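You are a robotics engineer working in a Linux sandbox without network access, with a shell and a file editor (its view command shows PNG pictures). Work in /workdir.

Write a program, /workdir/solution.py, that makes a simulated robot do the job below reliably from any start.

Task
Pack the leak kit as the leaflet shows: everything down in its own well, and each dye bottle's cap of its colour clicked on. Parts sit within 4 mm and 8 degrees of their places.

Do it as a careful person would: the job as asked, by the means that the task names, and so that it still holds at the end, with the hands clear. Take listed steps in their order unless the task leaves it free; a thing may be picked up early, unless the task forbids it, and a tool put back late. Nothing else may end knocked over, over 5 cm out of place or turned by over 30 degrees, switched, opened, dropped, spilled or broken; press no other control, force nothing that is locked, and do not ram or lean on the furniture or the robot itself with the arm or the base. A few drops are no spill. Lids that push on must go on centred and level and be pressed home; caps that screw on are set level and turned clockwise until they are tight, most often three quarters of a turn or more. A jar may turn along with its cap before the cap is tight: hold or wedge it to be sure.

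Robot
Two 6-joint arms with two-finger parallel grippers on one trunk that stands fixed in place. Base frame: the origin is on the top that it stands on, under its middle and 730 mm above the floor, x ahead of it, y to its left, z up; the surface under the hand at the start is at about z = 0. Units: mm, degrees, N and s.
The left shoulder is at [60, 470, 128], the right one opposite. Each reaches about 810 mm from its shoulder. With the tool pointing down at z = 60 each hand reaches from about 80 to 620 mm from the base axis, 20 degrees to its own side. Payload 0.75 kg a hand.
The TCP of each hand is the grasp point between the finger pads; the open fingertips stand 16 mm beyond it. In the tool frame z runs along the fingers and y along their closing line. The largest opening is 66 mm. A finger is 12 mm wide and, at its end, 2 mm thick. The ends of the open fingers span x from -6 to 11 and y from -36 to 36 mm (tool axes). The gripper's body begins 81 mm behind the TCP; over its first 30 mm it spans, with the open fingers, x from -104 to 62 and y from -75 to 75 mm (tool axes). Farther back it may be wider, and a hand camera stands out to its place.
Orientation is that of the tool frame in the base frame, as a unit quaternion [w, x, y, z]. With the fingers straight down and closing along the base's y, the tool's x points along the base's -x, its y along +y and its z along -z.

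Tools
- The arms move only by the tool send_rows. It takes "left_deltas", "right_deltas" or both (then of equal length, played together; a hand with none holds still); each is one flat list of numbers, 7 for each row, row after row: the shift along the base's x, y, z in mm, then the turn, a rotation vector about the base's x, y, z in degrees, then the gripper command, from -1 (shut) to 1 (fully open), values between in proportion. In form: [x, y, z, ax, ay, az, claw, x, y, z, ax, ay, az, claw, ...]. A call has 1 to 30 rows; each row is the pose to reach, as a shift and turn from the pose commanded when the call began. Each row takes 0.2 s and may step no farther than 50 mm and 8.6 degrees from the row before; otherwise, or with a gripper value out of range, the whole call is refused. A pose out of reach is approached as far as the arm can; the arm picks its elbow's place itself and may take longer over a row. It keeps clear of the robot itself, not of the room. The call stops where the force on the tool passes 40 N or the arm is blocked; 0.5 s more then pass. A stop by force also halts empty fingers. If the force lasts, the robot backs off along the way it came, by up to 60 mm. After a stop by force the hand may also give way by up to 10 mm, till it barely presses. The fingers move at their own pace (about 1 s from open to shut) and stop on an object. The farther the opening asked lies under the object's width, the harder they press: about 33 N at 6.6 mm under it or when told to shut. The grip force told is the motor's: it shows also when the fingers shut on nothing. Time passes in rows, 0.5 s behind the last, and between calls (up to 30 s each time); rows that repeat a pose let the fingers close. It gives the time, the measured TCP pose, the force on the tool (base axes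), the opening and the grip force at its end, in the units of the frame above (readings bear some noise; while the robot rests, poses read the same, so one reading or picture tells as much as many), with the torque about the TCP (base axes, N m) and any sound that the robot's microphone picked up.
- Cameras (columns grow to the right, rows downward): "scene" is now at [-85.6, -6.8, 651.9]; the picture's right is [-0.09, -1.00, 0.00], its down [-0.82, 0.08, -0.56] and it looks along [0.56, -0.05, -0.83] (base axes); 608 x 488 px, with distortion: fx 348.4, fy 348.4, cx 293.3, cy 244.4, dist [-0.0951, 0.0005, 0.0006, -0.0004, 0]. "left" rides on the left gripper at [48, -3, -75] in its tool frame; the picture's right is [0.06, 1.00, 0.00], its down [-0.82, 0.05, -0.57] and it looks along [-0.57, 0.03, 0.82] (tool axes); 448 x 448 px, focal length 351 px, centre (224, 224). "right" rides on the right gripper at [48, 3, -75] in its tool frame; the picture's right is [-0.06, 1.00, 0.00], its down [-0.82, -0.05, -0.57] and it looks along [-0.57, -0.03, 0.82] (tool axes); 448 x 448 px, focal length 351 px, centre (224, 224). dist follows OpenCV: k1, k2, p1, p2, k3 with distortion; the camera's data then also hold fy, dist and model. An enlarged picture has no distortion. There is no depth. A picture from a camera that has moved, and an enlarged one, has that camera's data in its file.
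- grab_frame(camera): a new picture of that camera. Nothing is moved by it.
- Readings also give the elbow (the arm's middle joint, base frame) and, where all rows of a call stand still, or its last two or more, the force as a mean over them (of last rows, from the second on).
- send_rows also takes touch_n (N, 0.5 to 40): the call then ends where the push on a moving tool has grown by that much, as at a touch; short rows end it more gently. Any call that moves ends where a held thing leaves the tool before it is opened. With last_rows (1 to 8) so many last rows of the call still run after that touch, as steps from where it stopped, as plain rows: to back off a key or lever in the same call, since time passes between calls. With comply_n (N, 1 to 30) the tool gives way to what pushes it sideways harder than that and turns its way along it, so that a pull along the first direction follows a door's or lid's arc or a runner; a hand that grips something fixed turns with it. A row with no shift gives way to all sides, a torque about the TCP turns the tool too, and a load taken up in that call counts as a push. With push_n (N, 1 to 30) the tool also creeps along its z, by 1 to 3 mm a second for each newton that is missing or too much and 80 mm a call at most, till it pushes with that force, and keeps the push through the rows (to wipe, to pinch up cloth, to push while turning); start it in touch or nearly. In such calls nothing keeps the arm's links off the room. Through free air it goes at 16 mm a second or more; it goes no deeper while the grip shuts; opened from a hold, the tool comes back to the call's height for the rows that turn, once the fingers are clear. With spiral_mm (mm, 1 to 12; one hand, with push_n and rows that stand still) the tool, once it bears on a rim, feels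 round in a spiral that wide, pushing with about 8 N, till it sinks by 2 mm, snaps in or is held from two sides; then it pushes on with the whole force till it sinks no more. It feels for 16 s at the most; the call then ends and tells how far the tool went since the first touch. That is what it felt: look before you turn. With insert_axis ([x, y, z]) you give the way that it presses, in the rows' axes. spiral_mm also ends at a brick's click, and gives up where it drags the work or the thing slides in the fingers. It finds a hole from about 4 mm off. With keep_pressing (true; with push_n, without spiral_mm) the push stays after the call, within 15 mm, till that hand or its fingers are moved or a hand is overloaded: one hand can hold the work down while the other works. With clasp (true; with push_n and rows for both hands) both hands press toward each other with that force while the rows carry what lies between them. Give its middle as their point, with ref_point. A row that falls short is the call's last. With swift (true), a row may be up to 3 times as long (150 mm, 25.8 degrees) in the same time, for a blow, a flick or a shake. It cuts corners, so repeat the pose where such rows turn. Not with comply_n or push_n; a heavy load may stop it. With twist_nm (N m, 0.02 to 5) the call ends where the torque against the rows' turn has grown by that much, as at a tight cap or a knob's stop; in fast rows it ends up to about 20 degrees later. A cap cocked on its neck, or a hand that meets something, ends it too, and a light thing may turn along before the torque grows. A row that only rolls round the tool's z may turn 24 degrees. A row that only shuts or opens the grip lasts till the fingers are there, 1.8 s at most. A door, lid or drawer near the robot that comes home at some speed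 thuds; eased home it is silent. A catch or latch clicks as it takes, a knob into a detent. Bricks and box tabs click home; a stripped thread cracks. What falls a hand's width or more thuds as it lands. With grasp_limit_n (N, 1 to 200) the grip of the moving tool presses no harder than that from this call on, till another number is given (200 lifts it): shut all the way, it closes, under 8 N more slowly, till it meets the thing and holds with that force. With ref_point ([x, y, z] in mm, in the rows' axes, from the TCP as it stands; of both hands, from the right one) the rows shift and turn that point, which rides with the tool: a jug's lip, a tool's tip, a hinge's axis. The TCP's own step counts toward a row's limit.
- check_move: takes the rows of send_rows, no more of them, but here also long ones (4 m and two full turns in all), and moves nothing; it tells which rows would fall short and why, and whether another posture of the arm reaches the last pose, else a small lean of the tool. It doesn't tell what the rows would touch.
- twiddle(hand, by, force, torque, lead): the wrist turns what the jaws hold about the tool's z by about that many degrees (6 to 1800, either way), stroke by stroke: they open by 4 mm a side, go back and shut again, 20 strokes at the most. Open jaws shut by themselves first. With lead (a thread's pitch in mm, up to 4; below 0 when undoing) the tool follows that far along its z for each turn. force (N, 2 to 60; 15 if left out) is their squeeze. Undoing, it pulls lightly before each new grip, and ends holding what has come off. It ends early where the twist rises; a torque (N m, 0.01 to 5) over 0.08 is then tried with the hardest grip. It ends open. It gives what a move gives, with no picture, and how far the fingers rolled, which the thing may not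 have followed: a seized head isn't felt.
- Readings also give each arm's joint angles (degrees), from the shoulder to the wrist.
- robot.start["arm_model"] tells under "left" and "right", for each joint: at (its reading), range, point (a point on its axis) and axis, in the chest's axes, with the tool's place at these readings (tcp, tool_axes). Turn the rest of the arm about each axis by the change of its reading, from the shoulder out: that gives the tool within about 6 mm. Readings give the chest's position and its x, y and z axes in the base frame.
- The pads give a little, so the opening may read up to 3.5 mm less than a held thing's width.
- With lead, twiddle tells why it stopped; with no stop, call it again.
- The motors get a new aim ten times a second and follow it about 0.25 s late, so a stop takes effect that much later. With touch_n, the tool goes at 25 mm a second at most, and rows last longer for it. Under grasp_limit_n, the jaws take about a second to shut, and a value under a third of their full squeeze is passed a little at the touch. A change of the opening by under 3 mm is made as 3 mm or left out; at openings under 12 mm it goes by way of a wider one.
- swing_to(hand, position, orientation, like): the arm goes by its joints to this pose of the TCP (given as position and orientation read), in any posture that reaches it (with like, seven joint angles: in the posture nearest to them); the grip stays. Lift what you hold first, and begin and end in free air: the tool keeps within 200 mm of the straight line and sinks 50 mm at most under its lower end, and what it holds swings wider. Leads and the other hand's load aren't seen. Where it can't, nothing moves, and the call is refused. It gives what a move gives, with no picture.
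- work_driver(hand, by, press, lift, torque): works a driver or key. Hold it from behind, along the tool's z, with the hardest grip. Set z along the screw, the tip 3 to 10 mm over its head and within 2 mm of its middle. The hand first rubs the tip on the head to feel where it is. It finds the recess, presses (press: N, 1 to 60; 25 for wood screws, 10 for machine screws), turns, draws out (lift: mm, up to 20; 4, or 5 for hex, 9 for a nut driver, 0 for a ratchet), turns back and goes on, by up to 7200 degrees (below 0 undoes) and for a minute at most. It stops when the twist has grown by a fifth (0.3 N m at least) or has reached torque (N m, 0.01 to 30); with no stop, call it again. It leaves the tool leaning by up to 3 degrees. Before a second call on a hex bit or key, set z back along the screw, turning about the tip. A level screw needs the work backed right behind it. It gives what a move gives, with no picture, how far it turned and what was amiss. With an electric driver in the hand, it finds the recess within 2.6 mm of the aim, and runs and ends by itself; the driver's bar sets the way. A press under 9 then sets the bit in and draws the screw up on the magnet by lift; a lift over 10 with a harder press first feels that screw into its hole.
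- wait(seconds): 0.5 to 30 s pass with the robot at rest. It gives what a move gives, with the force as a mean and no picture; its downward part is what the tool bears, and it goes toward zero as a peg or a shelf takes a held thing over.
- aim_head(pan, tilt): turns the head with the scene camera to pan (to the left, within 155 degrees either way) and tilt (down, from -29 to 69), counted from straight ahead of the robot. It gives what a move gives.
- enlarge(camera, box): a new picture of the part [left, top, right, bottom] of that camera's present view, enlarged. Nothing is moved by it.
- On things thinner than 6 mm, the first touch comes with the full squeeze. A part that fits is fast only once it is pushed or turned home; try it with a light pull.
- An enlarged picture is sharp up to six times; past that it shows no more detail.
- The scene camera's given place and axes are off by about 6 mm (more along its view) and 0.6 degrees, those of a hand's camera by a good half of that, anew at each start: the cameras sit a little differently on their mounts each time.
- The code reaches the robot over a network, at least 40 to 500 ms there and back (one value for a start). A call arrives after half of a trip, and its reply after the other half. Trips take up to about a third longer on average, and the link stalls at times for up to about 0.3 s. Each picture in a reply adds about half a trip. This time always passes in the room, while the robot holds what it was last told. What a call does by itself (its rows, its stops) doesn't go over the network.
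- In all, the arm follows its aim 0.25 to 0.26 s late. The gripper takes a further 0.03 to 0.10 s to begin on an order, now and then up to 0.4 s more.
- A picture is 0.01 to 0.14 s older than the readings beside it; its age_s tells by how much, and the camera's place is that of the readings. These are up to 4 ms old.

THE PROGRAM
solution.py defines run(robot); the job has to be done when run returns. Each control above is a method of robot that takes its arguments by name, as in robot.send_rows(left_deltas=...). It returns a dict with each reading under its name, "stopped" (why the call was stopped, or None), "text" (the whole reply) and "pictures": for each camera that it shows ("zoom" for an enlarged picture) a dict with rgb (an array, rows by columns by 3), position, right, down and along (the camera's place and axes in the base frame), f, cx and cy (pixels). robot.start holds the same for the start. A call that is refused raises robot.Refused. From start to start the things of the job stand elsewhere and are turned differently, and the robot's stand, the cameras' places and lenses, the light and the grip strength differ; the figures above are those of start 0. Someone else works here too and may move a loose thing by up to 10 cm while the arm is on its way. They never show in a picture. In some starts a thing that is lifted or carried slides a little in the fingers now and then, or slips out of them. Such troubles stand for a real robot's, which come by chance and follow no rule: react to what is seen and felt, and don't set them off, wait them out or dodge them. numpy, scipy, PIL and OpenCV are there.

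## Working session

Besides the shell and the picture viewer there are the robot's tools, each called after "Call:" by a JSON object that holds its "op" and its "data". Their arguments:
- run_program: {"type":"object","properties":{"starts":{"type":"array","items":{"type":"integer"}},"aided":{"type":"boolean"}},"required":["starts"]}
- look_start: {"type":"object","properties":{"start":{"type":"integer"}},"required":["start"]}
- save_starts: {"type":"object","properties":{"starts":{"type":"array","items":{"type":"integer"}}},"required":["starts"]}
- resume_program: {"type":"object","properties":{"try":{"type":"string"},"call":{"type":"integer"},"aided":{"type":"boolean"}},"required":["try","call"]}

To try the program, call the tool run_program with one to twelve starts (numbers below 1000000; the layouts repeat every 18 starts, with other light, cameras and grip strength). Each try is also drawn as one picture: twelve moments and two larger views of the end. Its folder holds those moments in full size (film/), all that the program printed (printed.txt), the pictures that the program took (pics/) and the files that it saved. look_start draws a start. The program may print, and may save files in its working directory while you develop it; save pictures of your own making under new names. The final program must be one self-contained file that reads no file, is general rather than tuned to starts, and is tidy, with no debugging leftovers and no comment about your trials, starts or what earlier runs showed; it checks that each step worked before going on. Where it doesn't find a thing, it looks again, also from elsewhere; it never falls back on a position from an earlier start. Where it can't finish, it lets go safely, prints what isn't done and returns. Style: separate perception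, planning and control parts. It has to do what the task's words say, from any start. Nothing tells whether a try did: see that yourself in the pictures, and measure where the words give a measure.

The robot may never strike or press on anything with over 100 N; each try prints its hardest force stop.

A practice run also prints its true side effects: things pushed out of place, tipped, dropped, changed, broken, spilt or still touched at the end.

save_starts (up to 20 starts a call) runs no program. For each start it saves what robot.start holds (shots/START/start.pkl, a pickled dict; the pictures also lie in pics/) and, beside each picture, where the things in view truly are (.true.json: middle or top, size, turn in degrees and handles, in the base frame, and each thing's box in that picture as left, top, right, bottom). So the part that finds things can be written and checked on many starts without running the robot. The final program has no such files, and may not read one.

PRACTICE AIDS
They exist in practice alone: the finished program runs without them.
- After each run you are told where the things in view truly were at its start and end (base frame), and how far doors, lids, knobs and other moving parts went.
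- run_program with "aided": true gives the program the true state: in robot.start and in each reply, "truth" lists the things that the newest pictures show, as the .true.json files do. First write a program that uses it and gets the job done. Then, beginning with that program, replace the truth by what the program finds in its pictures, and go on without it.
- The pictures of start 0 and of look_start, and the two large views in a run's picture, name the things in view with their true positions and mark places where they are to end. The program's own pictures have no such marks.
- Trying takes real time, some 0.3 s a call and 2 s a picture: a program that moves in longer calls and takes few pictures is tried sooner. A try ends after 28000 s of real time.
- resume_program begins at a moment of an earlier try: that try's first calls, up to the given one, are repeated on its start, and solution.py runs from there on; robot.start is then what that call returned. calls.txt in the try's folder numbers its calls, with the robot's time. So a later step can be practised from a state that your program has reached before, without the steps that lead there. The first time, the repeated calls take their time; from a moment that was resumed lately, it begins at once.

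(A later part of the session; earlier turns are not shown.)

```bash
cd /workdir; cat src/h_hand.py
```

```text
# ======================================================================================
# Control: taking and setting down parts by sight
# ======================================================================================

class Hand:
    """An arm at work; hold is the held part's pose in the tool frame, span its width there, origin where it lay, and
    goal the tool's pose that it last set out for."""

    HOVER = 9.
    STRAIGHT = np.array([1.5, 1.5, 1, 1.5, 1.5, 1.2])
    OFFSETS = np.array([[0, 0, 0], [0, 0, 0], [.6, .6, 0], [-.6, -.6, 0], [.6, -.6, 0], [-.6, .6, 0]])
    LINK = Shape([Cone(58, -40, 58, 330, 'finger', spacing=60)])
    BODY = Shape([block((-30, 30), (-85, 85), (-125, -50), 'finger', spacing=60), block((-120, 70), (-32, 32), (-150, -65), 'finger', spacing=60),
                  Cone(48, -235, 48, -110, 'finger', spacing=60), block((-28, 30), (-62, 62), (-50, 22), 'finger', spacing=60)])

    def __init__(self, robot, name, world):
        self.arm, self.world = Arm(robot, name), world
        self.kin, self.space = self.arm.kin, Space(world, self.arm.kin)
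        self.part, self.hold, self.span, self.origin, self.goal, self.parked = None, None, None, None, None, False

    def outline(self):
        """The bodies that stand for the arm in the scene camera's pictures."""
        T, elbow, wrist = (a[0] for a in self.kin.limbs(self.arm.joints()[None]))
        return [(self.LINK, pose(a, swing(Z, b - a))) for a, b in ((self.kin.shoulder, elbow), (elbow, wrist))] + [(self.BODY, T)]

    def travel(self, goal, roomy=35.):
        """Goes to a posture by a free route, the slower the less room there is."""
        arm, self.parked, self.kin.fix = self.arm, False, np.eye(4)
        held, left_out = ((self.part, self.hold), [self.part.shape]) if self.part else (None, [])
        route = self.space.route(arm.joints(), goal, max(arm.width(), arm.opening), left_out, held, roomy)
        if route is None:
            raise Setback('no free route')
        arm.follow(route[0], np.clip(25 + 6 * route[1], 40, 150 if self.part else 210))
        if np.linalg.norm(difference(arm.tool(), self.kin.tool(goal))[:3]) > 14:
            arm.adrift = True
            raise Setback('the arm did not arrive')

    def park(self):
        if not self.parked:
            self.travel(self.kin.parking())
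            self.parked = True

    def swing_out(self):
        """Leaves the starting posture outward, clear of the work, before anything is known about it."""
        self.arm.anchor()
        halfway, goal = self.arm.joints(), self.kin.parking()
        halfway[0] = (halfway[0] + goal[0]) / 2
        self.arm.follow([halfway, goal], 210)
        self.parked = True

    def see_case(self, view, point, doubt):
        """Fits the case in a view from the hand, given the covariance of how wrong it may be seen at a point."""
        world = self.world
        reach = np.clip(2 * np.sqrt(np.trace(doubt[:3, :3])) + 4 * np.sqrt(np.trace(doubt[3:, 3:])), 4, 45)
        pivot, around = apply(inverse(world.case), [point])[0], self.world.bodies(world.case_shape)
        fit = Fit([view], world.case_shape, world.case, around, doubt, reach, pivot)
        if reach > 12:
            around = [(shape, fit.pose @ inverse(world.case) @ T) for shape, T in around]
            fit = Fit([view], world.case_shape, fit.pose, around, 2 * doubt, 8, pivot)
        return fit

    def register(self, point):
        """Takes a view, and sets the arm's pose right by the case as it shows round a point."""
        view, doubt = self.arm.look(), 2 * self.kin.doubt(self.arm.joints(), point)
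        if self.part:
            self.part.pose = self.arm.tool() @ self.hold
        for more in (0, np.diag([7, 7, 1, .3, .3, 1.5]) ** 2):
            fit = self.see_case(view, point, doubt + more)
            if fit.quality > .55 and fit.count > 60:
                fix = self.world.case @ inverse(fit.pose)
                view.place, self.kin.fix = fix @ view.place, fix @ self.kin.fix
                break
        return view

    def viewpoints(self):
        """Postures of many kinds from which the camera sees the case, well clear of everything."""
        random, case = np.random.default_rng(0), self.world.case
        places = apply(case, random.uniform((-110, -170, 65), (90, 170, 130), (1500, 3)))
        lean, sideways, roll = random.uniform((-5, -25, -150), (45, 25, 150), (1500, 3)).T
        bearing = heading((places - self.kin.shoulder).T)
        q, strain = self.space.strain(pose(places, about(2, bearing) @ about(0, sideways) @ about(1, -lean) @ about(2, roll) @ DOWN))
        eye = self.kin.tool(q) @ self.kin.lens()
        spots = eye[:, :3, 3] + eye[:, :3, 2] * (FOAM_TOP - eye[:, 2:3, 3]) / eye[:, 2:3, 2]
        ok = (strain < .3) & (eye[:, 2, 2] < -.6) & (np.abs(apply(inverse(case), spots)[:, :2]) < (65, 125)).all(1)
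        return q[ok], spots[ok]

    def calibrate(self, looks=7):
        """Looks at the case from postures that lie far apart, till the arm's errors are known."""
        postures, spots = self.viewpoints()
        weights, tried = np.array([4, 3, 3, 1.5, 1.5, .6]), [self.arm.joints()]
        for _ in range(2 * looks):
            known = len(self.kin.sightings)
            if known >= looks:
                break
            margin = 16 if known > 1 else 42
            novelty = np.linalg.norm((postures[:, None] - tried) * weights, axis=-1)
            liking = (novelty.min(1) - .3 * novelty[:, -1]) if known else -novelty[:, 0] + 5 * np.minimum(novelty.min(1), 30)
            liking[self.space.gaps(postures, Gripper.FULL_OPENING, enough=margin) < margin] = -np.inf
            k = liking.argmax()
            tried.append(postures[k])
            try:
                self.travel(postures[k], margin + 19)
            except Setback:
                self.recover()
                continue
            view, q = self.arm.look(), self.arm.joints()
            fit = self.see_case(view, spots[k], 2 * self.kin.doubt(q, spots[k]))
            if fit.quality > .65:
                self.kin.learn(q, self.world.case @ inverse(fit.pose) @ view.place, spots[k], np.linalg.inv(fit.information))
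        return len(self.kin.sightings) >= 3

    def overlook(self, part):
        """Goes where the camera looks down on a part in the case."""
        postures, spots = self.viewpoints()
        cost = np.linalg.norm(spots - part.centre(), axis=1) + np.abs(postures[:, 3:] * (.3, 0, .1)).sum(1)
        self.travel(postures[(cost + 1000 * (self.space.gaps(postures, self.arm.opening) < 16)).argmin()])

    def scout(self):
        """Yields views from high above this arm's side of the table."""
        bearings, outs = grid(-self.kin.side * np.array([-10, 25, 55]), [470, 290]).reshape(-1, 2).T
        places = self.kin.shoulder * (1, 1, 0) + about(2, bearings)[..., 0] * outs[:, None] + 170 * Z
        q, strain = self.space.strain(pose(places, about(2, bearings) @ about(1, 15) @ DOWN))
        for posture in q[np.isfinite(strain) & (self.space.gaps(q, Gripper.FULL_OPENING) > 20)]:
            self.travel(posture)
            yield self.arm.look()

    def see(self, part, view, reach):
        """Fits a loose part in a view from the hand, and tells whether it is there; if not, its place is forgotten."""
        if part.bottle and self.world.lodged(part):
            return self.see_capped(part, view)
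        around = self.world.bodies(part.shape)
        fit = best_fit(view, part, part.pose, around, [4, 4, 1.5, 1.5, 1.5, 8], reach)
        if fit.quality < .7:
            askew = best_fit(view, part, part.pose, around, 1.3 * ASKEW, 2 * reach)
            fit = askew if askew.merit > fit.merit + .06 * fit.expected + 3 else fit
        part.pose = fit.pose
        if fit.quality < .45:
            self.world.lose(part)
        return part.pose is not None

    def see_capped(self, cap, view):
        """The same for a cap on its bottle, where it has few edges of its own."""
        bottle, around = cap.bottle, self.world.bodies(cap.shape, cap.bottle.shape)
        capped, bare = (Fit([view], shape, bottle.pose, around, [1, 1, .3, .5, .5, .1], 3) for shape in (cap.capped, bottle.shape))
        if capped.quality > max(bare.quality - .04, .3):
            bottle.pose, cap.pose = capped.pose, cap.nearest(capped.pose @ cap.seat, cap.pose)
        else:
            self.world.lose(cap)
        return cap.pose is not None

    def see_held(self, view, guess, spread, reach):
        """Fits the held part, also as it would look if it had given way as far as the fingers have closed."""
        part, tool = self.part, self.arm.tool()
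        axes, pivot = np.kron(np.eye(2), tool[:3, :3]), apply(inverse(guess) @ tool, [Gripper.TIP - 4 * Z])[0]
        share = (self.arm.width() + .4 + .04 * part.squeeze) / self.span
        shapes = [part.shape] + [part.squashed(inverse(tool) @ guess, share)] * int(.55 < share < .95)
        return max((Fit([view], shape, guess, self.world.bodies(part.shape), axes @ np.diag(np.square(spread)) @ axes.T,
                        reach, pivot) for shape in shapes), key=lambda fit: fit.merit)

    def check_hold(self, view, either_way=False):
        """Makes sure that the part is still in the fingers, and finds how it sits there now."""
        if self.arm.width() < 3:
            raise Setback('the fingers are empty')
        tool, slight = self.arm.tool(), [2, .6, 2, 1.5, 5, 1.5]
        fit = self.see_held(view, tool @ self.hold, slight, 4)
        if fit.quality < .65:
            wide = self.see_held(view, tool @ self.hold, [7, 1, 7, 8, 18, 10], 14)
            fit = wide if wide.merit > fit.merit + .06 * fit.expected + 3 else fit
        if fit.quality > .3:
            self.hold = inverse(tool) @ (right_way_round(fit, lambda T: self.see_held(view, T, slight, 3)) if either_way else fit).pose
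        self.part.pose = tool @ self.hold

    def grasp(self, part, tool, grasp):
        """Goes to a part and closes the fingers on it. Gives up where the part turns out to lie otherwise than planned
        for."""
        arm, world, grip, self.goal = self.arm, self.world, inverse(part.pose) @ tool, tool
        path = self.kin.solve(np.array([tool @ pose(-Planner.BACK * Z), tool @ pose(-22 * Z), shifted(tool, self.HOVER * Z), tool]))[0]
        arm.opening = self.space.widest(path, grasp.openings, [part.shape])
        arm.anchor()
        self.travel(path[0])
        for reach in (7, 3):
            before = part.pose
            if not self.see(part, self.register(part.centre()) if world.level(part.centre()[:2]) > MAT_TOP else arm.look(), reach):
                raise Setback('it is not where it was')
            part.pose = part.nearest(part.pose, before)
            tool = part.pose @ grip
            change = difference(tool, self.goal)
            if np.linalg.norm(change[:3]) > 7 or np.linalg.norm(change[3:]) > 12:
                return False
            arm.glide(tool @ pose(-22 * Z) if reach > 3 else self.kin.tool(self.kin.heaved(self.kin.solve(tool)[0], self.HOVER)))
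        arm.line_up(tool, Gripper.TIP, np.array([.8, .8, .8, 1.5, 1.5, 1.5]), 4)
        if arm.lower(tool, Gripper.TIP) > 2.5:
            raise Setback('the fingers are blocked')
        arm.grip(0, part.squeeze)
        if abs(arm.width() - grasp.widths) > 9:
            arm.grip(grasp.openings)
            raise Setback('the fingers did not close on it')
        self.part, self.origin, self.hold = part, part.pose, grasp.skews @ inverse(arm.tool()) @ part.pose
        self.span, self.hold[1, 3], arm.clicked = float(grasp.widths), (grasp.skews @ inverse(grip))[1, 3], False
        return True

    def lift(self):
        self.arm.heave(16)
        self.check_hold(self.arm.look(), either_way=self.part.bottle is not None)

    def held_grasp(self):
        return Grasps(inverse(self.hold)[None], np.array([self.span]), np.zeros(1))

    def let_go(self):
        """Opens the fingers as far as there is room, and draws them back."""
        arm, q = self.arm, self.arm.joints()
        arm.relax()
        arm.grip(self.space.widest(np.array([q, self.kin.heaved(q, 10)]), self.held_grasp().releases[0], [self.part.shape]))
        self.part.clicked, self.part = arm.clicked and self.part.bottle is not None, None
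        arm.heave(10)
        arm.glide(arm.tool() @ pose(-25 * Z))

    def tolerance(self, play):
        """How far each shift and turn of the held part may be off, where it has so much play."""
        return np.array([play / 3, play / 3, .5, 1.2, 1.2, min(1.5, np.degrees(play / 3 / self.part.shape.reach))])

    def set_down(self, move):
        """Brings the held part over its target, lines it up by sight, lowers it and lets go. Gives up where the part
        has shifted in the fingers too far for this move."""
        arm, part, end, self.goal = self.arm, self.part, move.tool @ self.hold, move.tool
        lift = (end - move.target)[2, 3]
        depth, play = max(part.depth * move.final - lift, 0), part.play if move.final else 3.5
        self.travel(self.kin.heaved(self.kin.solve(shifted(move.tool, depth * Z))[0], self.HOVER))
        for offset in self.OFFSETS:
            for _ in range(3):
                view = self.register(end[:3, 3])
                self.check_hold(view)
                if part.bottle and move.final:
                    end = self.see_bottle(view)
                tool = shifted(part.nearest(end, part.pose), play * offset + part.bias) @ inverse(self.hold)
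                change, foot = difference(tool, move.tool), self.hold[:3, 3]
                if np.linalg.norm(change[:3]) > 6 or np.linalg.norm(change[3:]) > 8:
                    return False
                entry = shifted(tool, max(depth - 1.5, 0) * Z)
                if not arm.line_up(entry, foot, self.tolerance(play)):
                    break
            if self.insert(tool, depth) if move.final else arm.lower(tool, foot) < 6:
                part.pose = shifted(part.nearest(end, part.pose), -lift * Z)
                self.let_go()
                return True
            arm.heave(max(self.HOVER - arm.height(entry, foot), 3))
        raise Setback('it does not go in')

    def insert(self, tool, depth):
        """Lowers the held part till its foot is in, and then on; tells whether it got down or at least well in."""
        arm, part, foot, goal, first = self.arm, self.part, self.hold[:3, 3], (tool @ self.hold)[2, 3], max(depth - 5, 0)
        for last in (False, False, True):
            entered = arm.lower(shifted(tool, first * Z), foot, 2 if first else 1.2) < 2.5
            if first or last or np.linalg.norm(arm.stray(tool)[:2]) < .8 * part.play:
                break
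            arm.line_up(tool, foot, self.tolerance(part.play))
        if entered and first:
            self.drive_home(tool)
        self.check_hold(arm.look())
        if entered and (arm.clicked and part.bottle or part.pose[2, 3] - goal < max(depth - 8, 2.5)):
            return True
        self.world.note_lean(part)
        return False

    def drive_home(self, tool):
        """Takes the held part straight down. Where it sticks, presses ever harder, but the less the more the tool leans,
        and pushes back against all that would take the fingertips out of line."""
        arm, part, foot = self.arm, self.part, self.hold[:3, 3]
        height = max(arm.height(tool, foot), 1)
        for level in np.linspace(height, 0, int(height / 8) + 2)[1:]:
            if arm.sink(shifted(tool, level * Z), foot, self.tolerance(part.play) + .5) > 3:
                break
        force, most, lean = 2., min(27, 14 / np.linalg.norm(tool[:2, 2])) if part.push else 4, np.zeros(6)
        for _ in range(10 if part.push else 2):
            stray, home = arm.stray(tool), arm.clicked if part.bottle else arm.height(tool, foot) < .8
            straight = part.bottle or not part.push or (np.abs(stray) < self.STRAIGHT).all()
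            if home and straight or np.linalg.norm(arm.value('contact_force')) > 33:
                break
            force, lean = min(force + 3.5 * (not home), most), np.clip(lean + .7 * stray, -4 * self.STRAIGHT, 4 * self.STRAIGHT)
            arm.press(force, stray + lean)
        arm.relax()

    def press_on(self):
        """Presses home a part that has been gripped where it sticks, and lets go."""
        part, seat = self.part, self.world.seat(self.part)
        self.check_hold(self.register(part.centre()))
        self.drive_home(part.nearest(seat, part.pose) @ inverse(self.hold))
        part.pose = part.nearest(seat, part.pose)
        self.let_go()

    def see_bottle(self, view):
        """Fits the bottle that the held cap is for, and gives the cap's seat on it."""
        bottle = self.part.bottle
        fit = Fit([view], bottle.shape, bottle.pose, self.world.bodies(bottle.shape), [.8, .8, .3, .3, .3, .1], 3)
        if fit.quality > .5:
            bottle.pose = fit.pose
        return self.world.seat(self.part)

    def put_back(self):
        """Sets the held part down where it was taken from."""
        return self.set_down(Move(0, target=self.origin, tool=self.origin @ inverse(self.hold)))

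    def abandon(self):
        """Lowers the held part till it meets something, and lets go."""
        arm = self.arm
        for _ in range(12):
            if arm.lower(shifted(arm.tool(), -20 * Z), Gripper.TIP, 4) > 4:
                break
        self.part.pose = arm.tool() @ self.hold
        self.let_go()

    def recover(self):
        """After a setback: forgets the place of a part that has left the fingers, lets go of one that sticks in its
        seat, and frees the hand."""
        arm, part = self.arm, self.part
        if self.goal is not None:
            self.space.shunned.append(self.goal)
            self.goal = None
        if part:
            part.pose = arm.tool() @ self.hold
            if arm.width() < 3:
                self.world.lose(part)
                self.part = None
            elif self.world.lodged(part):
                self.let_go()
            elif part.bottle and arm.clicked:  # the bottle has come up with its cap
                self.part, self.hold, self.origin = part.bottle, self.hold @ inverse(part.seat), part.bottle.pose
                part.clicked, part.bottle.packed = True, False
                self.world.settle(part)
        if arm.adrift:
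            arm.heave(12)
            arm.anchor()
```

```bash
cd /workdir; cat src/i_job.py
```

```text
# ======================================================================================
# The job: the leaflet's steps, with a check after each part and a way back from setbacks
# ======================================================================================

class Packer:
    def __init__(self, robot):
        self.world = World()
        self.hands = {name: Hand(robot, name, self.world) for name in ('left', 'right')}
        self.finder = Finder(self.world, Overview(robot, self.arms))
        self.planner = Planner(self.world, {name: hand.space for name, hand in self.hands.items()})

    def attempt(self, step, *arguments, tries=1):
        """Runs a step; after a setback, brings the hands to order. Tells whether the step ran through."""
        for _ in range(tries):
            try:
                step(*arguments)
                return True
            except Setback as setback:
                print('setback:', setback)
            for hand in 2 * list(self.hands.values()):
                with suppress(Setback):
                    hand.recover()
        return False

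    def arms(self):
        return [body for hand in self.hands.values() for body in hand.outline()]

    def holder(self):
        return next((hand for hand in self.hands.values() if hand.part), None)

    def use(self, name):
        """The hand of this name, the other one being out of its way."""
        for other, hand in self.hands.items():
            if other != name:
                hand.park()
        return self.hands[name]

    def park(self):
        for hand in self.hands.values():
            hand.park()

    def prepare(self):
        """Finds everything, and calibrates the arms."""
        for hand in self.hands.values():
            if not hand.kin.sightings:
                hand.swing_out()
        if self.world.leaflet is None and not self.finder.find_workplace():
            raise Setback('the case or the leaflet is not found')
        self.survey(False)
        for name in self.hands:
            if not self.use(name).calibrate():
                raise Setback(f'the {name} hand does not see the case')

    def survey(self, thorough):
        for part in self.finder.inventory(self.finder.panorama(), thorough):
            self.finder.inspect(part)

    def locate(self, part):
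        """Checks that the loose parts still lie where they did, and looks for those that don't: from the head, and
        for the part that is wanted now also from the hands."""
        self.finder.review([other for other in self.world.parts if other.pose is not None and not other.packed])
        if self.world.missing():
            self.park()
            self.survey(True)
        for name in self.hands:
            for view in self.use(name).scout() if part.pose is None else ():
                self.finder.inventory([view], True)
                if part.pose is not None:
                    break
        if part.pose is None:
            raise Setback(f'the {part.name} is not found')

    def judge(self, hand, part):
        """Looks how a part lies: from the hand where it is and, if that is at its well, also from the head."""
        world, view = self.world, hand.register(part.centre())
        if hand.see(part, view, 4):
            if part.bottle is None and world.near_seat(part, 8, 12, 30):
                hand.park()
                self.finder.triangulate(part, view)
                world.note_lean(part)
            world.settle(part)

    def advance(self, part):
        """Takes a part one move nearer to being packed."""
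        self.locate(part)
        if part.last is not None and part.bottle is None and self.world.near_seat(part, 6, 6, 12):
            hand = self.use('left' if part.centre()[1] > 0 else 'right')
            hand.overlook(part)
            return self.judge(hand, part)
        for _ in range(3):
            part.steady.add(part.present_rest())
            usual = self.planner.pressing_move if self.world.lodged(part) else self.planner.first_move
            first = usual(part) or self.planner.makeshift_move(part)
            if first is None:
                raise Setback(f'no hand can take the {part.name}')
            hand = self.use(first[0])
            if hand.grasp(part, *first[1:]):
                if self.world.lodged(part):
                    hand.press_on()
                    return self.judge(hand, part)
                hand.lift()
                return self.deliver(hand)
        raise Setback(f'the pose of the {part.name} is in doubt')

    def deliver(self, hand, aside=False):
        """Carries the held part to its seat or to a stopover, and looks how it lies there."""
        part, costs = hand.part, {hand.arm.name: np.zeros(1)}
        for _ in range(4):
            move = self.planner.carry(part, hand.held_grasp(), costs, aside)
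            if move.arm is None:
                move = self.planner.carry(part, hand.held_grasp(), costs, True)
            if hand.put_back() if move.arm is None else hand.set_down(move):
                return self.judge(hand, part)
        raise Setback(f'the {part.name} keeps shifting in the fingers')

    def free_hands(self):
        """Sets down what a hand still holds after a setback."""
        for step in (lambda hand: self.deliver(hand, aside=True), Hand.put_back, Hand.abandon, Hand.let_go):
            if self.holder():
                self.attempt(step, self.holder())

    def pack(self, part):
        for _ in range(7):
            if not part.packed and (part.bottle is None or part.bottle.packed):
                self.attempt(self.advance, part)
                self.free_hands()

    def check(self):
        """Looks over the packed parts with the hands clear, and takes those that seem amiss as not packed."""
        self.park()
        self.finder.audit()


def run(robot):
    packer = Packer(robot)
    parts = list(packer.world.parts)
    if packer.attempt(packer.prepare, tries=2):
        for _ in range(3):
            for part in parts:
                packer.pack(part)
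            done = [part.packed for part in parts]
            if packer.attempt(packer.check, tries=3) and all(part.packed for part in parts) or not any(done):
                break
    left = [part.name for part in parts if not part.packed]
    print('Not packed: ' + ', '.join(left) if left else 'The kit is packed.')
```

```bash
cd /workdir; cat src/g_arm.py; cat src/c_kit.py
```

```text
# ======================================================================================
# Control: moving one arm and its fingers
# ======================================================================================

class Setback(Exception):
    """A step didn't go as planned."""


class Arm:
    """Moves one arm by joint paths, aiming ahead of each joint by its sag and its friction."""

    JUMP = np.array([.12, .25, .6, .25, .5, .3])  # a joint that breaks loose goes at least so far
    SCATTER = np.array([.06, .12, .2, .1, .17, .13])  # and it comes to rest about so far from where it should
    TEAMS = np.insert((np.arange(32)[:, None] >> np.arange(5)) & 1, 1, 1, 1)  # the shoulder with any of the other joints

    def __init__(self, robot, name):
        self.robot, self.name, self.reading = robot, name, robot.start
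        mount = inverse(self.read_pose()) @ View(robot.start['pictures'][name]).place
        self.kin = Kinematics(robot.start['arm_model'][name], np.array(robot.start['chest position']), mount)
        self.opening, self.aim, self.way, self.adrift = Gripper.FULL_OPENING, None, np.zeros(6), True
        self.trim = np.zeros((2, 6))  # what each joint's lag has been found to differ by, going back and going on
        self.clicked = False

    def value(self, key):
        return self.reading[f'{self.name}_{key}']

    def read_pose(self):
        w, x, y, z = self.value('orientation')
        return pose(self.value('position'), Rotation.from_quat([x, y, z, w]).as_matrix())

    def joints(self):
        """The joint readings, sharpened by the finer reading of the tool's pose."""
        q = np.delete(np.array(self.value('joint angles')), 2)
        weight = 1 / np.array([.1, .1, .1, .06, .06, .06])
        slope = self.kin.jacobian(q) * weight[:, None]
        miss = difference(self.read_pose(), self.kin.nominal(q)[0]) * weight
        return q + np.linalg.solve(slope.T @ slope + np.eye(6) / .05 ** 2, slope.T @ miss)

    def tool(self):
        return self.kin.tool(self.joints())

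    def width(self):
        return self.value('gripper_width')

    def lag(self, q, way):
        """By how much the joints stay off their aim at q, when they last moved this way (-1 to 1 each)."""
        T, elbow, wrist = self.kin.nominal(q)
        out = [np.linalg.norm(p[:2] - self.kin.shoulder[:2]) for p in (elbow, wrist, wrist + 75 * T[:3, 2])]
        load = np.dot(out, [8.9e-3, 3.7e-3, 7.4e-3]) * np.array([0, 1, 0, 0, 0, 0])
        sag, friction = .21 * load + [0, 0, .33, 0, 0, 0], .07 * load + [.16, .63, .45, .19, .27, .22]
        return sag - way * friction + ((1 - way) * self.trim[0] + (1 + way) * self.trim[1]) / 2

    def note_lag(self, moved):
        """Learns from where these joints have come to rest in free air."""
        q = self.joints()
        self.trim += .3 * np.clip(q - self.aim - self.lag(q, self.way), -1, 1) * moved * (self.way == [[-1], [1]])

    def command(self, control, **arguments):
        try:
            self.reading = getattr(self.robot, control)(**arguments)
        except self.robot.Refused as refusal:
            raise Setback(f'refused: {refusal}') from None
        self.clicked |= any(sound in self.reading['text'] for sound in ('snap', 'click'))
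        if self.reading['stopped']:
            self.aim, self.way, self.adrift = self.joints(), np.zeros(6), True
            raise Setback(self.reading['stopped'])

    def anchor(self):
        """Makes the commanded pose known again, by commanding the present one outright. Needs free air."""
        q = self.joints()
        aim = q - self.lag(q, np.zeros(6))
        T = self.kin.nominal(aim)[0]
        x, y, z, w = Rotation.from_matrix(T[:3, :3]).as_quat().tolist()
        self.command('swing_to', hand=self.name, position=T[:3, 3].tolist(), orientation=[w, x, y, z], like=np.insert(q, 2, 0).tolist())
        self.aim, self.way, self.adrift = aim, np.zeros(6), False

    def play(self, aims, **options):
        """Sends one row for each aim, and more where aims lie too far apart."""
        rows = [self.aim]
        for aim in aims:
            step = difference(self.kin.nominal(aim)[0], self.kin.nominal(rows[-1])[0])
            parts = int(max(np.linalg.norm(step[:3]) / 47, np.linalg.norm(step[3:]) / 8.2)) + 1
            rows += list(np.linspace(rows[-1], aim, parts + 1)[1:])
        rows = np.array(rows[1:])
        while len(rows):
            deltas = difference(self.kin.nominal(rows[:30])[0], self.kin.nominal(self.aim)[0])
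            count = int(np.argmax(np.r_[np.linalg.norm(deltas[:, 3:], axis=1), 180] > 165))
            flat = np.c_[deltas[:count], np.full(count, 2 * self.opening / Gripper.FULL_OPENING - 1)].ravel().tolist()
            self.command('send_rows', **{self.name + '_deltas': flat}, **options)
            self.aim, rows = rows[count - 1], rows[count:]

    def follow(self, path, speed):
        """Goes through the joint readings of a path at a speed, or at one for each, setting off and arriving gently."""
        corners = np.vstack([self.joints(), path])
        marks = np.arange(len(corners))
        shares = np.linspace(0, len(path), 200)
        dense = np.array([np.interp(shares, marks, joint) for joint in corners.T]).T
        poses = self.kin.nominal(dense)[0]
        steps = difference(poses[1:], poses[:-1])
        spans = np.r_[0, np.maximum(np.linalg.norm(steps[:, :3], axis=1), 5.2 * np.linalg.norm(steps[:, 3:], axis=1)) + 1e-6]
        gone, limit = np.cumsum(spans), np.interp(shares, marks[1:], np.broadcast_to(speed, len(path)))
        limit[[0, -1]] = 25
        clock = np.cumsum(spans / (limit + 4 * np.abs(gone[:, None] - gone)).min(1))
        ticks = np.linspace(0, clock[-1], int(clock[-1] / .2) + 2)[1:]
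        aims, before = [], corners[0]
        for q in np.array([np.interp(ticks, clock, joint) for joint in dense.T]).T:
            self.way = np.clip(self.way + (q - before) / .08, -1, 1)
            aims.append(q - self.lag(q, self.way))
            before = q
        self.play(aims + aims[-1:])
        self.note_lag(np.ptp(corners, axis=0) > 1)

    def glide(self, goal, speed=60.):
        """Takes the tool to a pose on a straight line."""
        start = self.tool()
        step = difference(goal, start)
        shares = np.linspace(0, 1, int(np.abs(step).max() / 8) + 2)[1:, None]
        path, ok = self.kin.solve(pose(start[:3, 3] + shares * step[:3], rot(shares * step[3:]) @ start[:3, :3]), 2.5)
        if not ok.all() or np.abs(np.diff(np.vstack([self.joints(), path]), axis=0)).max() > 30:
            raise Setback('out of reach')
        self.follow(path, speed)

    def nudge(self, step, ahead=0., rows=1):
        """Turns those joints whose step isn't zero, and leaves the others stuck where they are."""
        q, moving = self.joints(), step != 0
        self.way = np.where(moving, np.sign(step), self.way)
        return [np.where(moving, q + share * step + ahead - self.lag(q, self.way), self.aim)
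                for share in np.r_[np.arange(1, rows + 1) / rows, 1]]

    def heave(self, rise):
        """Raises or lowers the tool by the shoulder alone, which never lets it swerve."""
        q = self.joints()
        self.play(self.nudge(self.kin.heaved(q, rise) - q, rows=int(abs(rise) / 7) + 1))

    def height(self, goal, point):
        """How far a point of the tool is above where the goal puts it."""
        return ((self.tool() - goal) @ pose(point))[2, 3]

    def correction(self, goal, point, tolerance):
        """The joints' step that brings a point of the tool to where the goal puts it. A joint takes no part where
        its scatter would cost more than it gains, by the tolerance of each shift and turn."""
        q = self.joints()
        landed = self.kin.heaved(q, -self.height(goal, point), point)
        miss = difference(goal @ pose(point), self.kin.tool(landed) @ pose(point))
        slope = self.kin.jacobian(landed, point) / tolerance[:, None]
        teams = slope * self.TEAMS[:, None]
        across = np.swapaxes(teams, 1, 2)
        steps = np.linalg.solve(across @ teams + np.eye(6) / 2.5 ** 2, (across @ (miss / tolerance))[..., None])[..., 0]
        level = slope - np.outer(slope[:, 1], slope[2] / slope[2, 1])
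        costs = ((miss / tolerance - steps @ slope.T) ** 2).sum(1) + self.TEAMS @ (.5 * ((level * self.SCATTER) ** 2).sum(0) + .5)
        return landed - q + steps[costs.argmin()]

    def line_up(self, goal, point, tolerance, tries=7):
        """Sets the other joints, in free air above the goal, so that the shoulder alone can lower the tool onto it.
        Tells whether anything had to move."""
        start = self.reading
        for _ in range(tries):
            step = self.correction(goal, point, tolerance) * (1 - SHOULDER)
            if not step.any():
                break
            q, rises = self.joints(), self.kin.jacobian(self.joints(), point)[2]
            lowest = self.height(goal, point) + np.minimum(step * rises - (step != 0) * self.JUMP * np.abs(rises), 0).sum()
            if lowest < 3:
                self.heave(6 - lowest)
                continue
            short = (step != 0) & (np.abs(step) < self.JUMP)
            run_up = np.where(short, step + 1.4 * self.JUMP * np.where(np.abs(rises) > 1, np.sign(rises), -np.sign(step)), step)
            aims = self.nudge(run_up)
            if short.any():
                self.way = np.where(short, np.sign(step - run_up), self.way)
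                aims += [np.where(short, q + step - self.lag(q, self.way), aims[-1])] * 2
            self.play(aims)
            self.note_lag(step != 0)
        return self.reading is not start

    def lower(self, goal, point, slack=1.2):
        """Lowers a point of the tool by the shoulder to the height that the goal gives it, never pressing hard; tells
        how far above that it stays."""
        for ahead in (-.1, .1, .4):
            height, q = self.height(goal, point), self.joints()
            if height < slack:
                break
            self.play(self.nudge(self.kin.heaved(q, -height, point) - q, ahead, int(height / 4) + 1))
        return self.height(goal, point)

    def sink(self, goal, point, tolerance):
        """Takes a point of the tool straight down to where the goal puts it; tells how far above that it stays."""
        self.play(self.nudge(self.correction(goal, point, tolerance), rows=2))
        return self.height(goal, point)

    def stray(self, goal):
        """The level shift and the turn that would bring the fingertips in line with the goal."""
        return difference(goal @ pose(Gripper.TIP), self.tool() @ pose(Gripper.TIP)) * (1, 1, 0, 1, 1, 1)

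    def press(self, force, step):
        """Presses straight down with the fingertips, by aiming past the joints as far as they give under that force
        (N), and aside by a shift and turn."""
        q, self.way = self.joints(), SHOULDER
        aside = np.linalg.solve(self.kin.jacobian(q, Gripper.TIP), step)
        self.play([q + aside + force * self.kin.give(q, Gripper.TIP)[0] - self.lag(q, self.way)] * 3)

    def relax(self):
        """Aims each joint at the middle of its friction, so that the tool presses on nothing and stays where it is."""
        q, self.way = self.joints(), np.zeros(6)
        self.play([q - self.lag(q, self.way)])

    def grip(self, opening, force=200.):
        """Sets the fingers, and waits till they are there or hold something."""
        rows = 1 + int(abs(opening - self.width()) / 33)
        self.opening = opening
        self.play([self.aim] * rows, grasp_limit_n=float(force))

    def look(self):
        """A view from the hand's camera, placed by the calibration."""
        view = View(self.robot.grab_frame(camera=self.name)['pictures'][self.name], self.tool() @ self.kin.lens())
        return view.screen([(Gripper.shape(self.width() + 2 * (self.opening == 0)), self.tool())])


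# ======================================================================================
# The kit: the gripper, the case with its wells, the parts and the ways to hold them
# ======================================================================================

class Gripper:
    """The gripper's build, in the tool frame."""

    FULL_OPENING = 66.
    TIP = np.array([2.5, 0, 15.5])
    SECTIONS = np.array([  # a finger at a level z: from x to x, and its inner and outer face beyond half the opening
        [15.5, -3, 8.5, 0, 2], [9, -5, 10.3, .6, 5], [1, -8, 12.3, 1.3, 9], [-9, -12, 15, 2.2, 13.5],
        [-20, -16, 18, 3.2, 18.5], [-32, -20, 22, 4.3, 24], [-46, -26, 28, 5.5, 29], [-62, -23, 25, 6, 30]])
    BALLS = np.array(  # rail, cameras, motor and wrist as (x, y, z, radius with a margin)
        [[x, y, z, 8] for x in (-18, 20) for y in np.linspace(-72, 72, 7) for z in (-81, -97)]
        + [[52, 0, -84, 18], [-12, 0, -118, 32], [0, 0, -160, 44], [0, 0, -200, 48]]
        + [[x, y, z, 20] for x, z in ((-76, -122), (-100, -113)) for y in (-9, 9)], float)

    @classmethod
    def fingers(cls, opening):
        """Points on the fingers' edges, for one opening or an array of them."""
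        z, x0, x1, inner, outer = cls.SECTIONS.T
        one = np.vstack([np.c_[x, y, z] for x in (x0, x1) for y in (inner, outer)] + [np.c_[(x0 + x1) / 2, outer, z]])
        one = one + np.multiply.outer(np.asarray(opening) / 2, Y)[..., None, :]
        return np.concatenate([one, one * (1, -1, 1)], -2)

    @classmethod
    def shape(cls, opening):
        """What the fingers may hide from a camera."""
        def ring(section, side):
            z, x0, x1, inner, outer = section + [.7, -1.2, 1.2, -.4, 1.5]
            return [(x, side * (opening / 2 + y), z) for x, y in ((x0, inner), (x1, inner), (x1, outer), (x0, outer))]
        levels = cls.SECTIONS[[0, 5, 6, 7]]
        return Shape([Prism(ring(a, side), ring(b, side), 'finger', spacing=30)
                      for side in (1, -1) for a, b in zip(levels, levels[1:])])


FOAM_TOP, MAT_TOP = 42., 12.
MAT_SPAN = np.array([[-128., -420], [232, 420]])
WELLS = {
    'widest bung': Well(-61.5, -117, 27, 16), 'wide bung': Well(-61.5, -51, 22, 16), 'narrow bung': Well(-61.5, 5, 18, 16),
    'narrowest bung': Well(-61.5, 53, 14.5, 16), 'bell': Well(-61.5, 115, 24, 14),
    'green bottle': Well(3.5, -125, 15, 20, 'green'), 'red bottle': Well(3.5, -75, 15, 20, 'red'),
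    'blue bottle': Well(3.5, -25, 15, 20, 'blue'), 'gauge': Well(3.5, 33, 27, 13), 'stem': Well(3.5, 65.4, (8.4, 20), 13),
    'pack': Well(3.5, 123, (22, 15), 15.6), 'torch': Well(63.5, -85, (13.1, 53.6), 10.7),
    'long rod': Well(50.5, 70, (8.1, 67.3), 5.7), 'short rod': Well(80.5, 70, (8.1, 45.3), 5.7)}
CRADLE_X, CRADLE_TOP, CRADLES = 172, 7, {'torch': (-140, 39, 12), 'long rod': (15, 49.5, 7), 'short rod': (170, 33, 7)}
FOAM = Foam((98.3, 155), list(WELLS.values()), (17.05, 21.25))


def case_shape():
    """The case, from the middle of its foam's top."""
    (a, b), wall, heights = FOAM.half, 3.9, (MAT_TOP - FOAM_TOP, 3.9)
    sides = [((a, a + wall), (-b - wall, b + wall)), ((-a, a), (b, b + wall))]
< truncated lines 274-293 >
... (0, 300), 'white', pose([96, 0, 5]) @ spin(1, -30), 8)
    struts = [Prism(*[[(-84, y + d, 4), (90, y + d, 4), (-29, y + d, 213)] for d in (-2, 2)], 'card', spacing=8)
              for y in (-126, 126)]
    return Shape([block((-96.5, 96.5), (-210, 210), (0, 4), 'card', spacing=8), board] + struts)


class Grasps:
    """Ways to hold a part: the tool's poses in the part's frame, the widths between the fingers, their costs, and how
    the part turns in the tool frame as the pads close."""

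    def __init__(self, poses, widths, costs, skews=np.eye(4)):
        self.poses, self.widths, self.costs, self.skews = poses, widths, costs, np.broadcast_to(skews, poses.shape)
        self.openings, self.releases = (np.minimum(widths + spare, Gripper.FULL_OPENING) for spare in (11, 8))

    def __getitem__(self, index):
        return Grasps(self.poses[index], self.widths[index], self.costs[index], self.skews[index])


def pinch(spot, width, azimuths, pitches, bites, cost=0., frame=np.eye(3)):
    """Grasps that close on a spot of a part: along the y axis of a frame turned by each azimuth round its z, the
    tool coming down that z and then pitched round the closing line; bite is how far the tips pass the spot."""
    azimuth, pitch, bite = (a.ravel() for a in np.meshgrid(azimuths, pitches, bites))
    poses = pose(spot, frame @ about(2, azimuth) @ about(1, pitch) @ DOWN) @ pose(np.outer(bite, Z) - Gripper.TIP)
    return poses, np.full(len(bite), float(width)), cost + .5 * (max(bites) - bite)


class Part:
    """A loose part, built round the z axis of its frame.

    rests: its poses on a level ground, so many of the first ones usual; steady: those that it may be set down in;
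    spins: the turns that change nothing about it; seat: its pose when packed, in the frame of the case or (a cap) of
    its bottle; depth: how far it goes in there; play: how far off it still goes in; drop: how far above its seat it
    may be let go; push: the usual force for a tight fit; squeeze: the grip's force; homes: where it is kept; drab:
    whether its colours are common ones; capped: for a cap, the shape of its bottle with it on; bias: how far beside
    its seat to aim, as learnt where it caught; last: where it was, if it has been lost and not looked at closely since.
    """

    def __init__(self, name, solids, rests, spins, pinches, seat, depth, play, squeeze, drop=0, push=0, usual=1,
                 homes=(), drab=False, winged=False):
        self.name, self.shape, self.spins, self.pose, self.last = name, Shape(solids), spins, None, None
        self.seat, self.depth, self.play, self.squeeze, self.drop, self.push = seat, depth, play, squeeze, drop, push
        self.winged, self.bottle, self.capped, self.clicked, self.bias = winged, None, None, False, np.zeros(3)
        rims = np.vstack([solid.creases[0] for solid in solids])
        self.skin = rims[np.unique(np.round(rims / 7), axis=0, return_index=True)[1]]
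        self.middle = self.shape.middle * Z
        self.rests = [pose(turn=turn) @ pose(-self.middle) for turn in rests]
        self.rests = [shifted(rest, -apply(rest, rims)[:, 2].min() * Z) for rest in self.rests]
        self.steady, self.usual, self.homes, self.drab, self.packed = {0}, usual, homes, drab, False
        grasps = Grasps(*(np.concatenate(column) for column in zip(*pinches)))
        self.grasps = grasps[self.fits(grasps)]

    def distance(self, points):
        return self.shape.distance(points.reshape(-1, 3), 1).reshape(points.shape[:-1])

    def fits(self, grasps):
        """Whether the fingers, closed to these grasps, touch the part with nothing but their pads."""
        return self.distance(apply(grasps.poses, Gripper.fingers(grasps.widths + 1))).min(1) > 0

    def varied_grasps(self, which, changes):
        """Some of the grasps, each changed by five numbers: a turn round the part's axis, a shift along the tool's x
        and z, and a skew round these two."""
        grasps, (turn, x, z, roll, yaw), tip = self.grasps[which], changes.T, Gripper.TIP - 4 * Z
        skews = pose(tip, rot(np.c_[roll, 0 * x, yaw])) @ pose(-tip)
        poses = spin(2, turn if self.round else 180 * np.round(turn / 180) * (len(self.spins) - 1)) @ grasps.poses
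        skew = np.hypot(roll, yaw)
        widths = (grasps.widths + 11 * np.sin(np.radians(skew))) / np.cos(np.radians(skew))
        return Grasps(poses @ pose(np.c_[x, 0 * x, z]) @ skews, widths, (skew / 14) ** 2, skews), grasps.widths

    def cover(self, grasps, widths):
        """How far inside their edges the pads bear on the part, once they have closed to its widths."""
        x, z = grid(np.arange(-2, 9, 1.5), np.arange(14.5, 5, -1.5)).reshape(-1, 2).T
        pads = np.c_[x, 0 * x, z] + np.multiply.outer(np.outer((1, -1), widths / 2 - 1), Y)[:, :, None]
        bearing = (self.distance(apply(grasps.poses @ inverse(grasps.skews), pads)) < -.88).all(0)
        return (bearing * np.minimum(Gripper.TIP[2] - z, 6.3 - np.abs(x - Gripper.TIP[0]))).max(1)

    def squashed(self, hold, share):
        """The shape when the fingers press it to a share of its width; hold is its pose in the tool frame."""
        warp = inverse(hold) @ np.diag([1, share, 1, 1]) @ hold
        return Shape([Squashed(solid, warp) for solid in self.shape.solids])

    @property
    def round(self):
        return len(self.spins) > 2

    def headings(self, rest, step):
        """The turns about the vertical that make a difference to the part when it rests so."""
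        upright = abs(rest[2, 2]) > .99
        return np.arange(0, 360 / len(self.spins) - 1 if upright else 360, step)

    def centre(self):
        return apply(self.pose, [self.middle])[0]

    def present_rest(self):
        return int(np.argmax([((rest @ self.spins)[:, 2, :3] @ self.pose[2, :3]).max() for rest in self.rests]))

    def nearest(self, T, like):
        """Of the poses that come to the same as T, the one nearest to another pose."""
        if self.round:
            return pose(T[:3, 3], swing(like[:3, 2], T[:3, 2]) @ like[:3, :3])
        return max(T @ self.spins, key=lambda same: np.trace(same[:3, :3].T @ like[:3, :3]))


UPRIGHT, LYING = np.eye(3), about(1, 90)
ROUND, HALF_TURN, NO_TURN = (spin(2, np.arange(0, 360, step)) for step in (15, 180, 360))
HALF_CIRCLE, CIRCLE = np.arange(0, 180, 15), np.arange(0, 360, 15)


def pitches(most, step=10):
    return np.arange(-most, most + 1, step)


def seat_in(name, turn=np.eye(3), offset=(0, 0, 0)):
    well = WELLS[name]
    depth = well.depth + 2.1  # the cut goes on a little into the yellow layer
    return pose(np.r_[well.centre, -depth] + offset, turn), depth


def bung(name, radius, wing):
    plate = radius - 1.5
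    solids = lathe([(plate - 4, 0, ''), (plate - 4, 2.4, 'rubber'), (plate, 2.4, ''), (plate, 5.7, 'yellow'),
                    (radius, 7.7, 'rubber'), (radius, 22, 'rubber'), (plate, 24, 'rubber'), (plate, 27.3, 'yellow'),
                    (8.5, 27.3, ''), (8.5, 41, 'yellow'), (4.95, 41, ''), (4.95, 50, 'steel')])
    solids.append(Pebble((wing, 4, 7.3), 2.5, 'yellow', pose(40.9 * Z)))
    pinches = [pinch(37 * Z, 17, [0], pitches(130), [6]),
               pinch(18 * Z, 2 * radius, HALF_CIRCLE, pitches(120, 15), [4], 2.5)]
    rests = [UPRIGHT] + [LYING @ about(2, roll) for roll in (0, 45, 90, 135)]
    return Part(name, solids, rests, HALF_TURN, pinches, *seat_in(name, about(2, 90)), 2.3, 30, push=20, winged=True)


def bell():
    solids = lathe([(20, 0, ''), (23, 4.5, 'grey'), (23, 19.6, 'grey'), (8.9, 34.5, 'grey'), (7.9, 34.5, ''), (7.9, 52.3, 'brass')])
    pinches = [pinch(44 * Z, 15.8, [0], pitches(130), [7]), pinch(16 * Z, 46, [0], pitches(120), [4], 4)]
    return Part('bell', solids, [UPRIGHT, LYING, about(1, 122)], ROUND, pinches, *seat_in('bell'), 2.3, 25, drop=10, drab=True)


def gauge():
    marks = [(-135, -3, 18, .5, 22)] + [(-135 - 54 * k, 17.5, 21.5, .38, 21.4) for k in range(1, 6)]
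    solids = lathe([(22, 0, ''), (22, 4, 'zinc'), (24.7, 4, ''), (24.7, 20, 'zinc')])
    solids += [Cup(25.75, 20, 25.2, 'zinc', 23.15, 21.3, 'dial'), block((20, 38), (-6.55, 6.55), (3.7, 16.8), 'brass'),
               Cone(6.1, 38, 6.1, 49.5, 'brass', pose(10.3 * Z, LYING))]
    solids += [block((r0, r1), (-half, half), (21.3, top), 'rubber', spin(2, turn), 1.5) for turn, r0, r1, half, top in marks]
    pinches = [pinch(19.5 * Z, 51.2, np.r_[pitches(45, 15), 180 + pitches(45, 15)], pitches(120), [5.5])]
    rests = [UPRIGHT, about(0, 90), about(0, -90), about(1, -90), about(0, 180)]
    return Part('gauge', solids, rests, NO_TURN, pinches, *seat_in('gauge', about(2, 90)), 1.5, 30, drop=10, drab=True)


def pack():
    pinches = [pinch(27 * Z, 28, [90], pitches(130), [9]), pinch(27 * Z, 42, [0], pitches(130), [9], .5)]
    solids = [Pebble((14.08, 21.14, 18.1), 2.1, 'carton', pose(18 * Z))]
    return Part('pack', solids, [UPRIGHT, LYING, about(0, 90)], HALF_TURN, pinches, *seat_in('pack', about(2, 90)), 1, 7, drop=10, drab=True)


def stick(name, profile, squeeze):
    """A rod or the torch."""
    radius, half = max(p[0] for p in profile), profile[-1][1]
    pinches = [pinch(off * Z, 2 * radius, [0], np.r_[90 + pitches(70), -90 + pitches(70)], [4, 7], abs(off) / 8)
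               for off in half * np.array([-.4, -.2, 0, .2, .4])]
    along, cradle = about(0, -90), (CRADLE_X, CRADLES[name][0], MAT_TOP - FOAM_TOP + CRADLE_TOP + radius)
    return Part(name, lathe(profile), [LYING], ROUND, pinches, *seat_in(name, along, radius * Z), 1.2, squeeze, drop=15,
                homes=[pose(cradle, along)])


def rod(name, half):
    ends = [-half, -.715 * half - 5.85, -.715 * half + 5.85, .715 * half - 5.85, .715 * half + 5.85, half]
    return stick(name, [(7.05, z, 'steel' if k % 2 else 'brass') for k, z in enumerate(ends)], 30)


def bottle(colour):
    solids = lathe([(12.7, 0, ''), (14.2, 1.6, colour), (14.2, 26, colour), (14.2, 46.3, 'white'), (14.2, 51, colour),
                    (8.3, 57.4, colour), (4.95, 57.4, ''), (4.95, 70.5, 'white'), (2.6, 72.3, 'white')])
    pinches = [pinch(40 * Z, 28.2, [0], pitches(140), [9])]
    return Part(colour + ' bottle', solids, [UPRIGHT, LYING], ROUND, pinches, *seat_in(colour + ' bottle'), 1.8, 15, drop=10, usual=2)


def cap(colour, its_bottle):
    def solids(place):
        return lathe([(9.7, 2, ''), (9.7, 21.5, colour), (7.2, 24, colour)], place) + [
            Cup(9.7, -2, 0, colour, 6, -1.9, colour + ' bore', place @ spin(0, 180))]
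    pinches = [pinch(13 * Z, 19.4, [0], pitches(170), [4, 6.5]), pinch(12 * Z, 24, [0], [0], [4, 6.5], 2, about(0, 90)),
               pinch(12 * Z, 24, [0], [0], [4, 6.5], 2, about(0, -90))]
    part = Part(colour + ' cap', solids(np.eye(4)), [LYING, UPRIGHT, about(0, 180)], ROUND, pinches, pose(56.1 * Z), 16, 1.8, 30, push=9)
    part.bottle, part.capped, part.steady = its_bottle, Shape(its_bottle.shape.solids + solids(part.seat)), {0, 1}
    return part


def kit():
    """The parts, in the order of the leaflet's steps."""
    bottles = {colour: bottle(colour) for colour in ('blue', 'red', 'green')}
    torch = stick('torch', [(10.7, -52, ''), (11.95, -50.7, 'purple'), (11.95, 50.7, 'purple'), (10.7, 52, 'purple')], 25)
    return [bung('widest bung', 26, 18.75), bung('wide bung', 21, 18.75), bung('narrow bung', 17, 18.75),
            bung('narrowest bung', 13.5, 15.3), pack(), gauge(), bell(), rod('long rod', 66), rod('short rod', 44), torch,
            *bottles.values(), *(cap(colour, its_bottle) for colour, its_bottle in bottles.items())]


class World:
    """Where everything is believed to be."""

    def __init__(self):
        self.parts = kit()
        self.case_shape, self.fixtures, self.leaflet_shape = case_shape(), fixture_shapes(), leaflet_shape()
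        self.case = self.leaflet = None

    def bodies(self, *left_out):
        """The shapes with their poses."""
        fixed = [(shape, self.case) for shape in [self.case_shape] + self.fixtures] + [(self.leaflet_shape, self.leaflet)]
        return [(shape, T) for shape, T in fixed + [(part.shape, part.pose) for part in self.parts]
                if T is not None and not any(shape is other for other in left_out)]

    def level(self, xy):
        """The height of the foam, the mat or the table at these places."""
        local = (np.asarray(xy) - self.case[:2, 3]) @ self.case[:2, :2]
        on_mat = ((local > MAT_SPAN[0]) & (local < MAT_SPAN[1])).all(-1)
        return np.where((np.abs(local) < FOAM.half + 4).all(-1), FOAM_TOP, MAT_TOP * on_mat)

    def seat(self, part):
        return (part.bottle.pose if part.bottle else self.case) @ part.seat

    def offset(self, part):
        """The shift of a part's middle from its seat, and its turn."""
        return difference(part.pose @ pose(part.middle), part.nearest(self.seat(part), part.pose) @ pose(part.middle))

    def near_seat(self, part, sideways, height, angle):
        """Whether a part is within so much of its seat; its ends may be 2 mm higher than its middle."""
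        if part.pose is None or part.bottle and part.bottle.pose is None:
            return False
        offset = self.offset(part)
        ends = apply(part.pose - part.nearest(self.seat(part), part.pose), part.skin)[:, 2].max()
        return np.linalg.norm(offset[:2]) < sideways and max(offset[2], ends - 2) < height and np.linalg.norm(offset[3:]) < angle

    def settle(self, part):
        """Notes whether a part is packed. A cap that is clicked on is from then on one with its bottle."""
        part.last, part.packed = None, part.clicked if part.bottle else self.near_seat(part, 3, 2.5, 6)
        if part.packed and part.bottle:
            part.bottle.shape = part.capped
            self.parts.remove(part)

    def lodged(self, part):
        """Whether a tight part is so far in that it had better be pressed on than pulled out."""
        return part.push > 0 and self.near_seat(part, 5, part.depth - 6, 25)

    def note_lean(self, part):
        """A part that has caught on the rim of its well leans away from there: it is to be aimed that way."""
        lean = np.cross(self.offset(part)[3:], Z)
        part.bias = .6 * (part.bias + part.play * unit(lean) * (np.linalg.norm(lean) > 2 and not part.push))

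    def lose(self, part):
        part.last, part.pose, part.packed = part.pose, None, False

    def missing(self):
        return [part for part in self.parts if part.pose is None]

    def ground(self, everywhere):
        """A fine grid of the places where a part may be: round the case, or also in it and far off."""
        local = grid(range(-330 if everywhere else -230, 234, 4), range(-560, 561, 4)).reshape(-1, 2)
        places = apply(self.case, np.insert(local[everywhere | (np.abs(local) > FOAM.half + 10).any(1)], 2, 0, 1))
        places[:, 2] = self.level(places[:, :2])
        return places[(np.abs(apply(inverse(self.leaflet), places)[:, :2]) > self.leaflet_shape.high[:2] + 3).any(1)]
```

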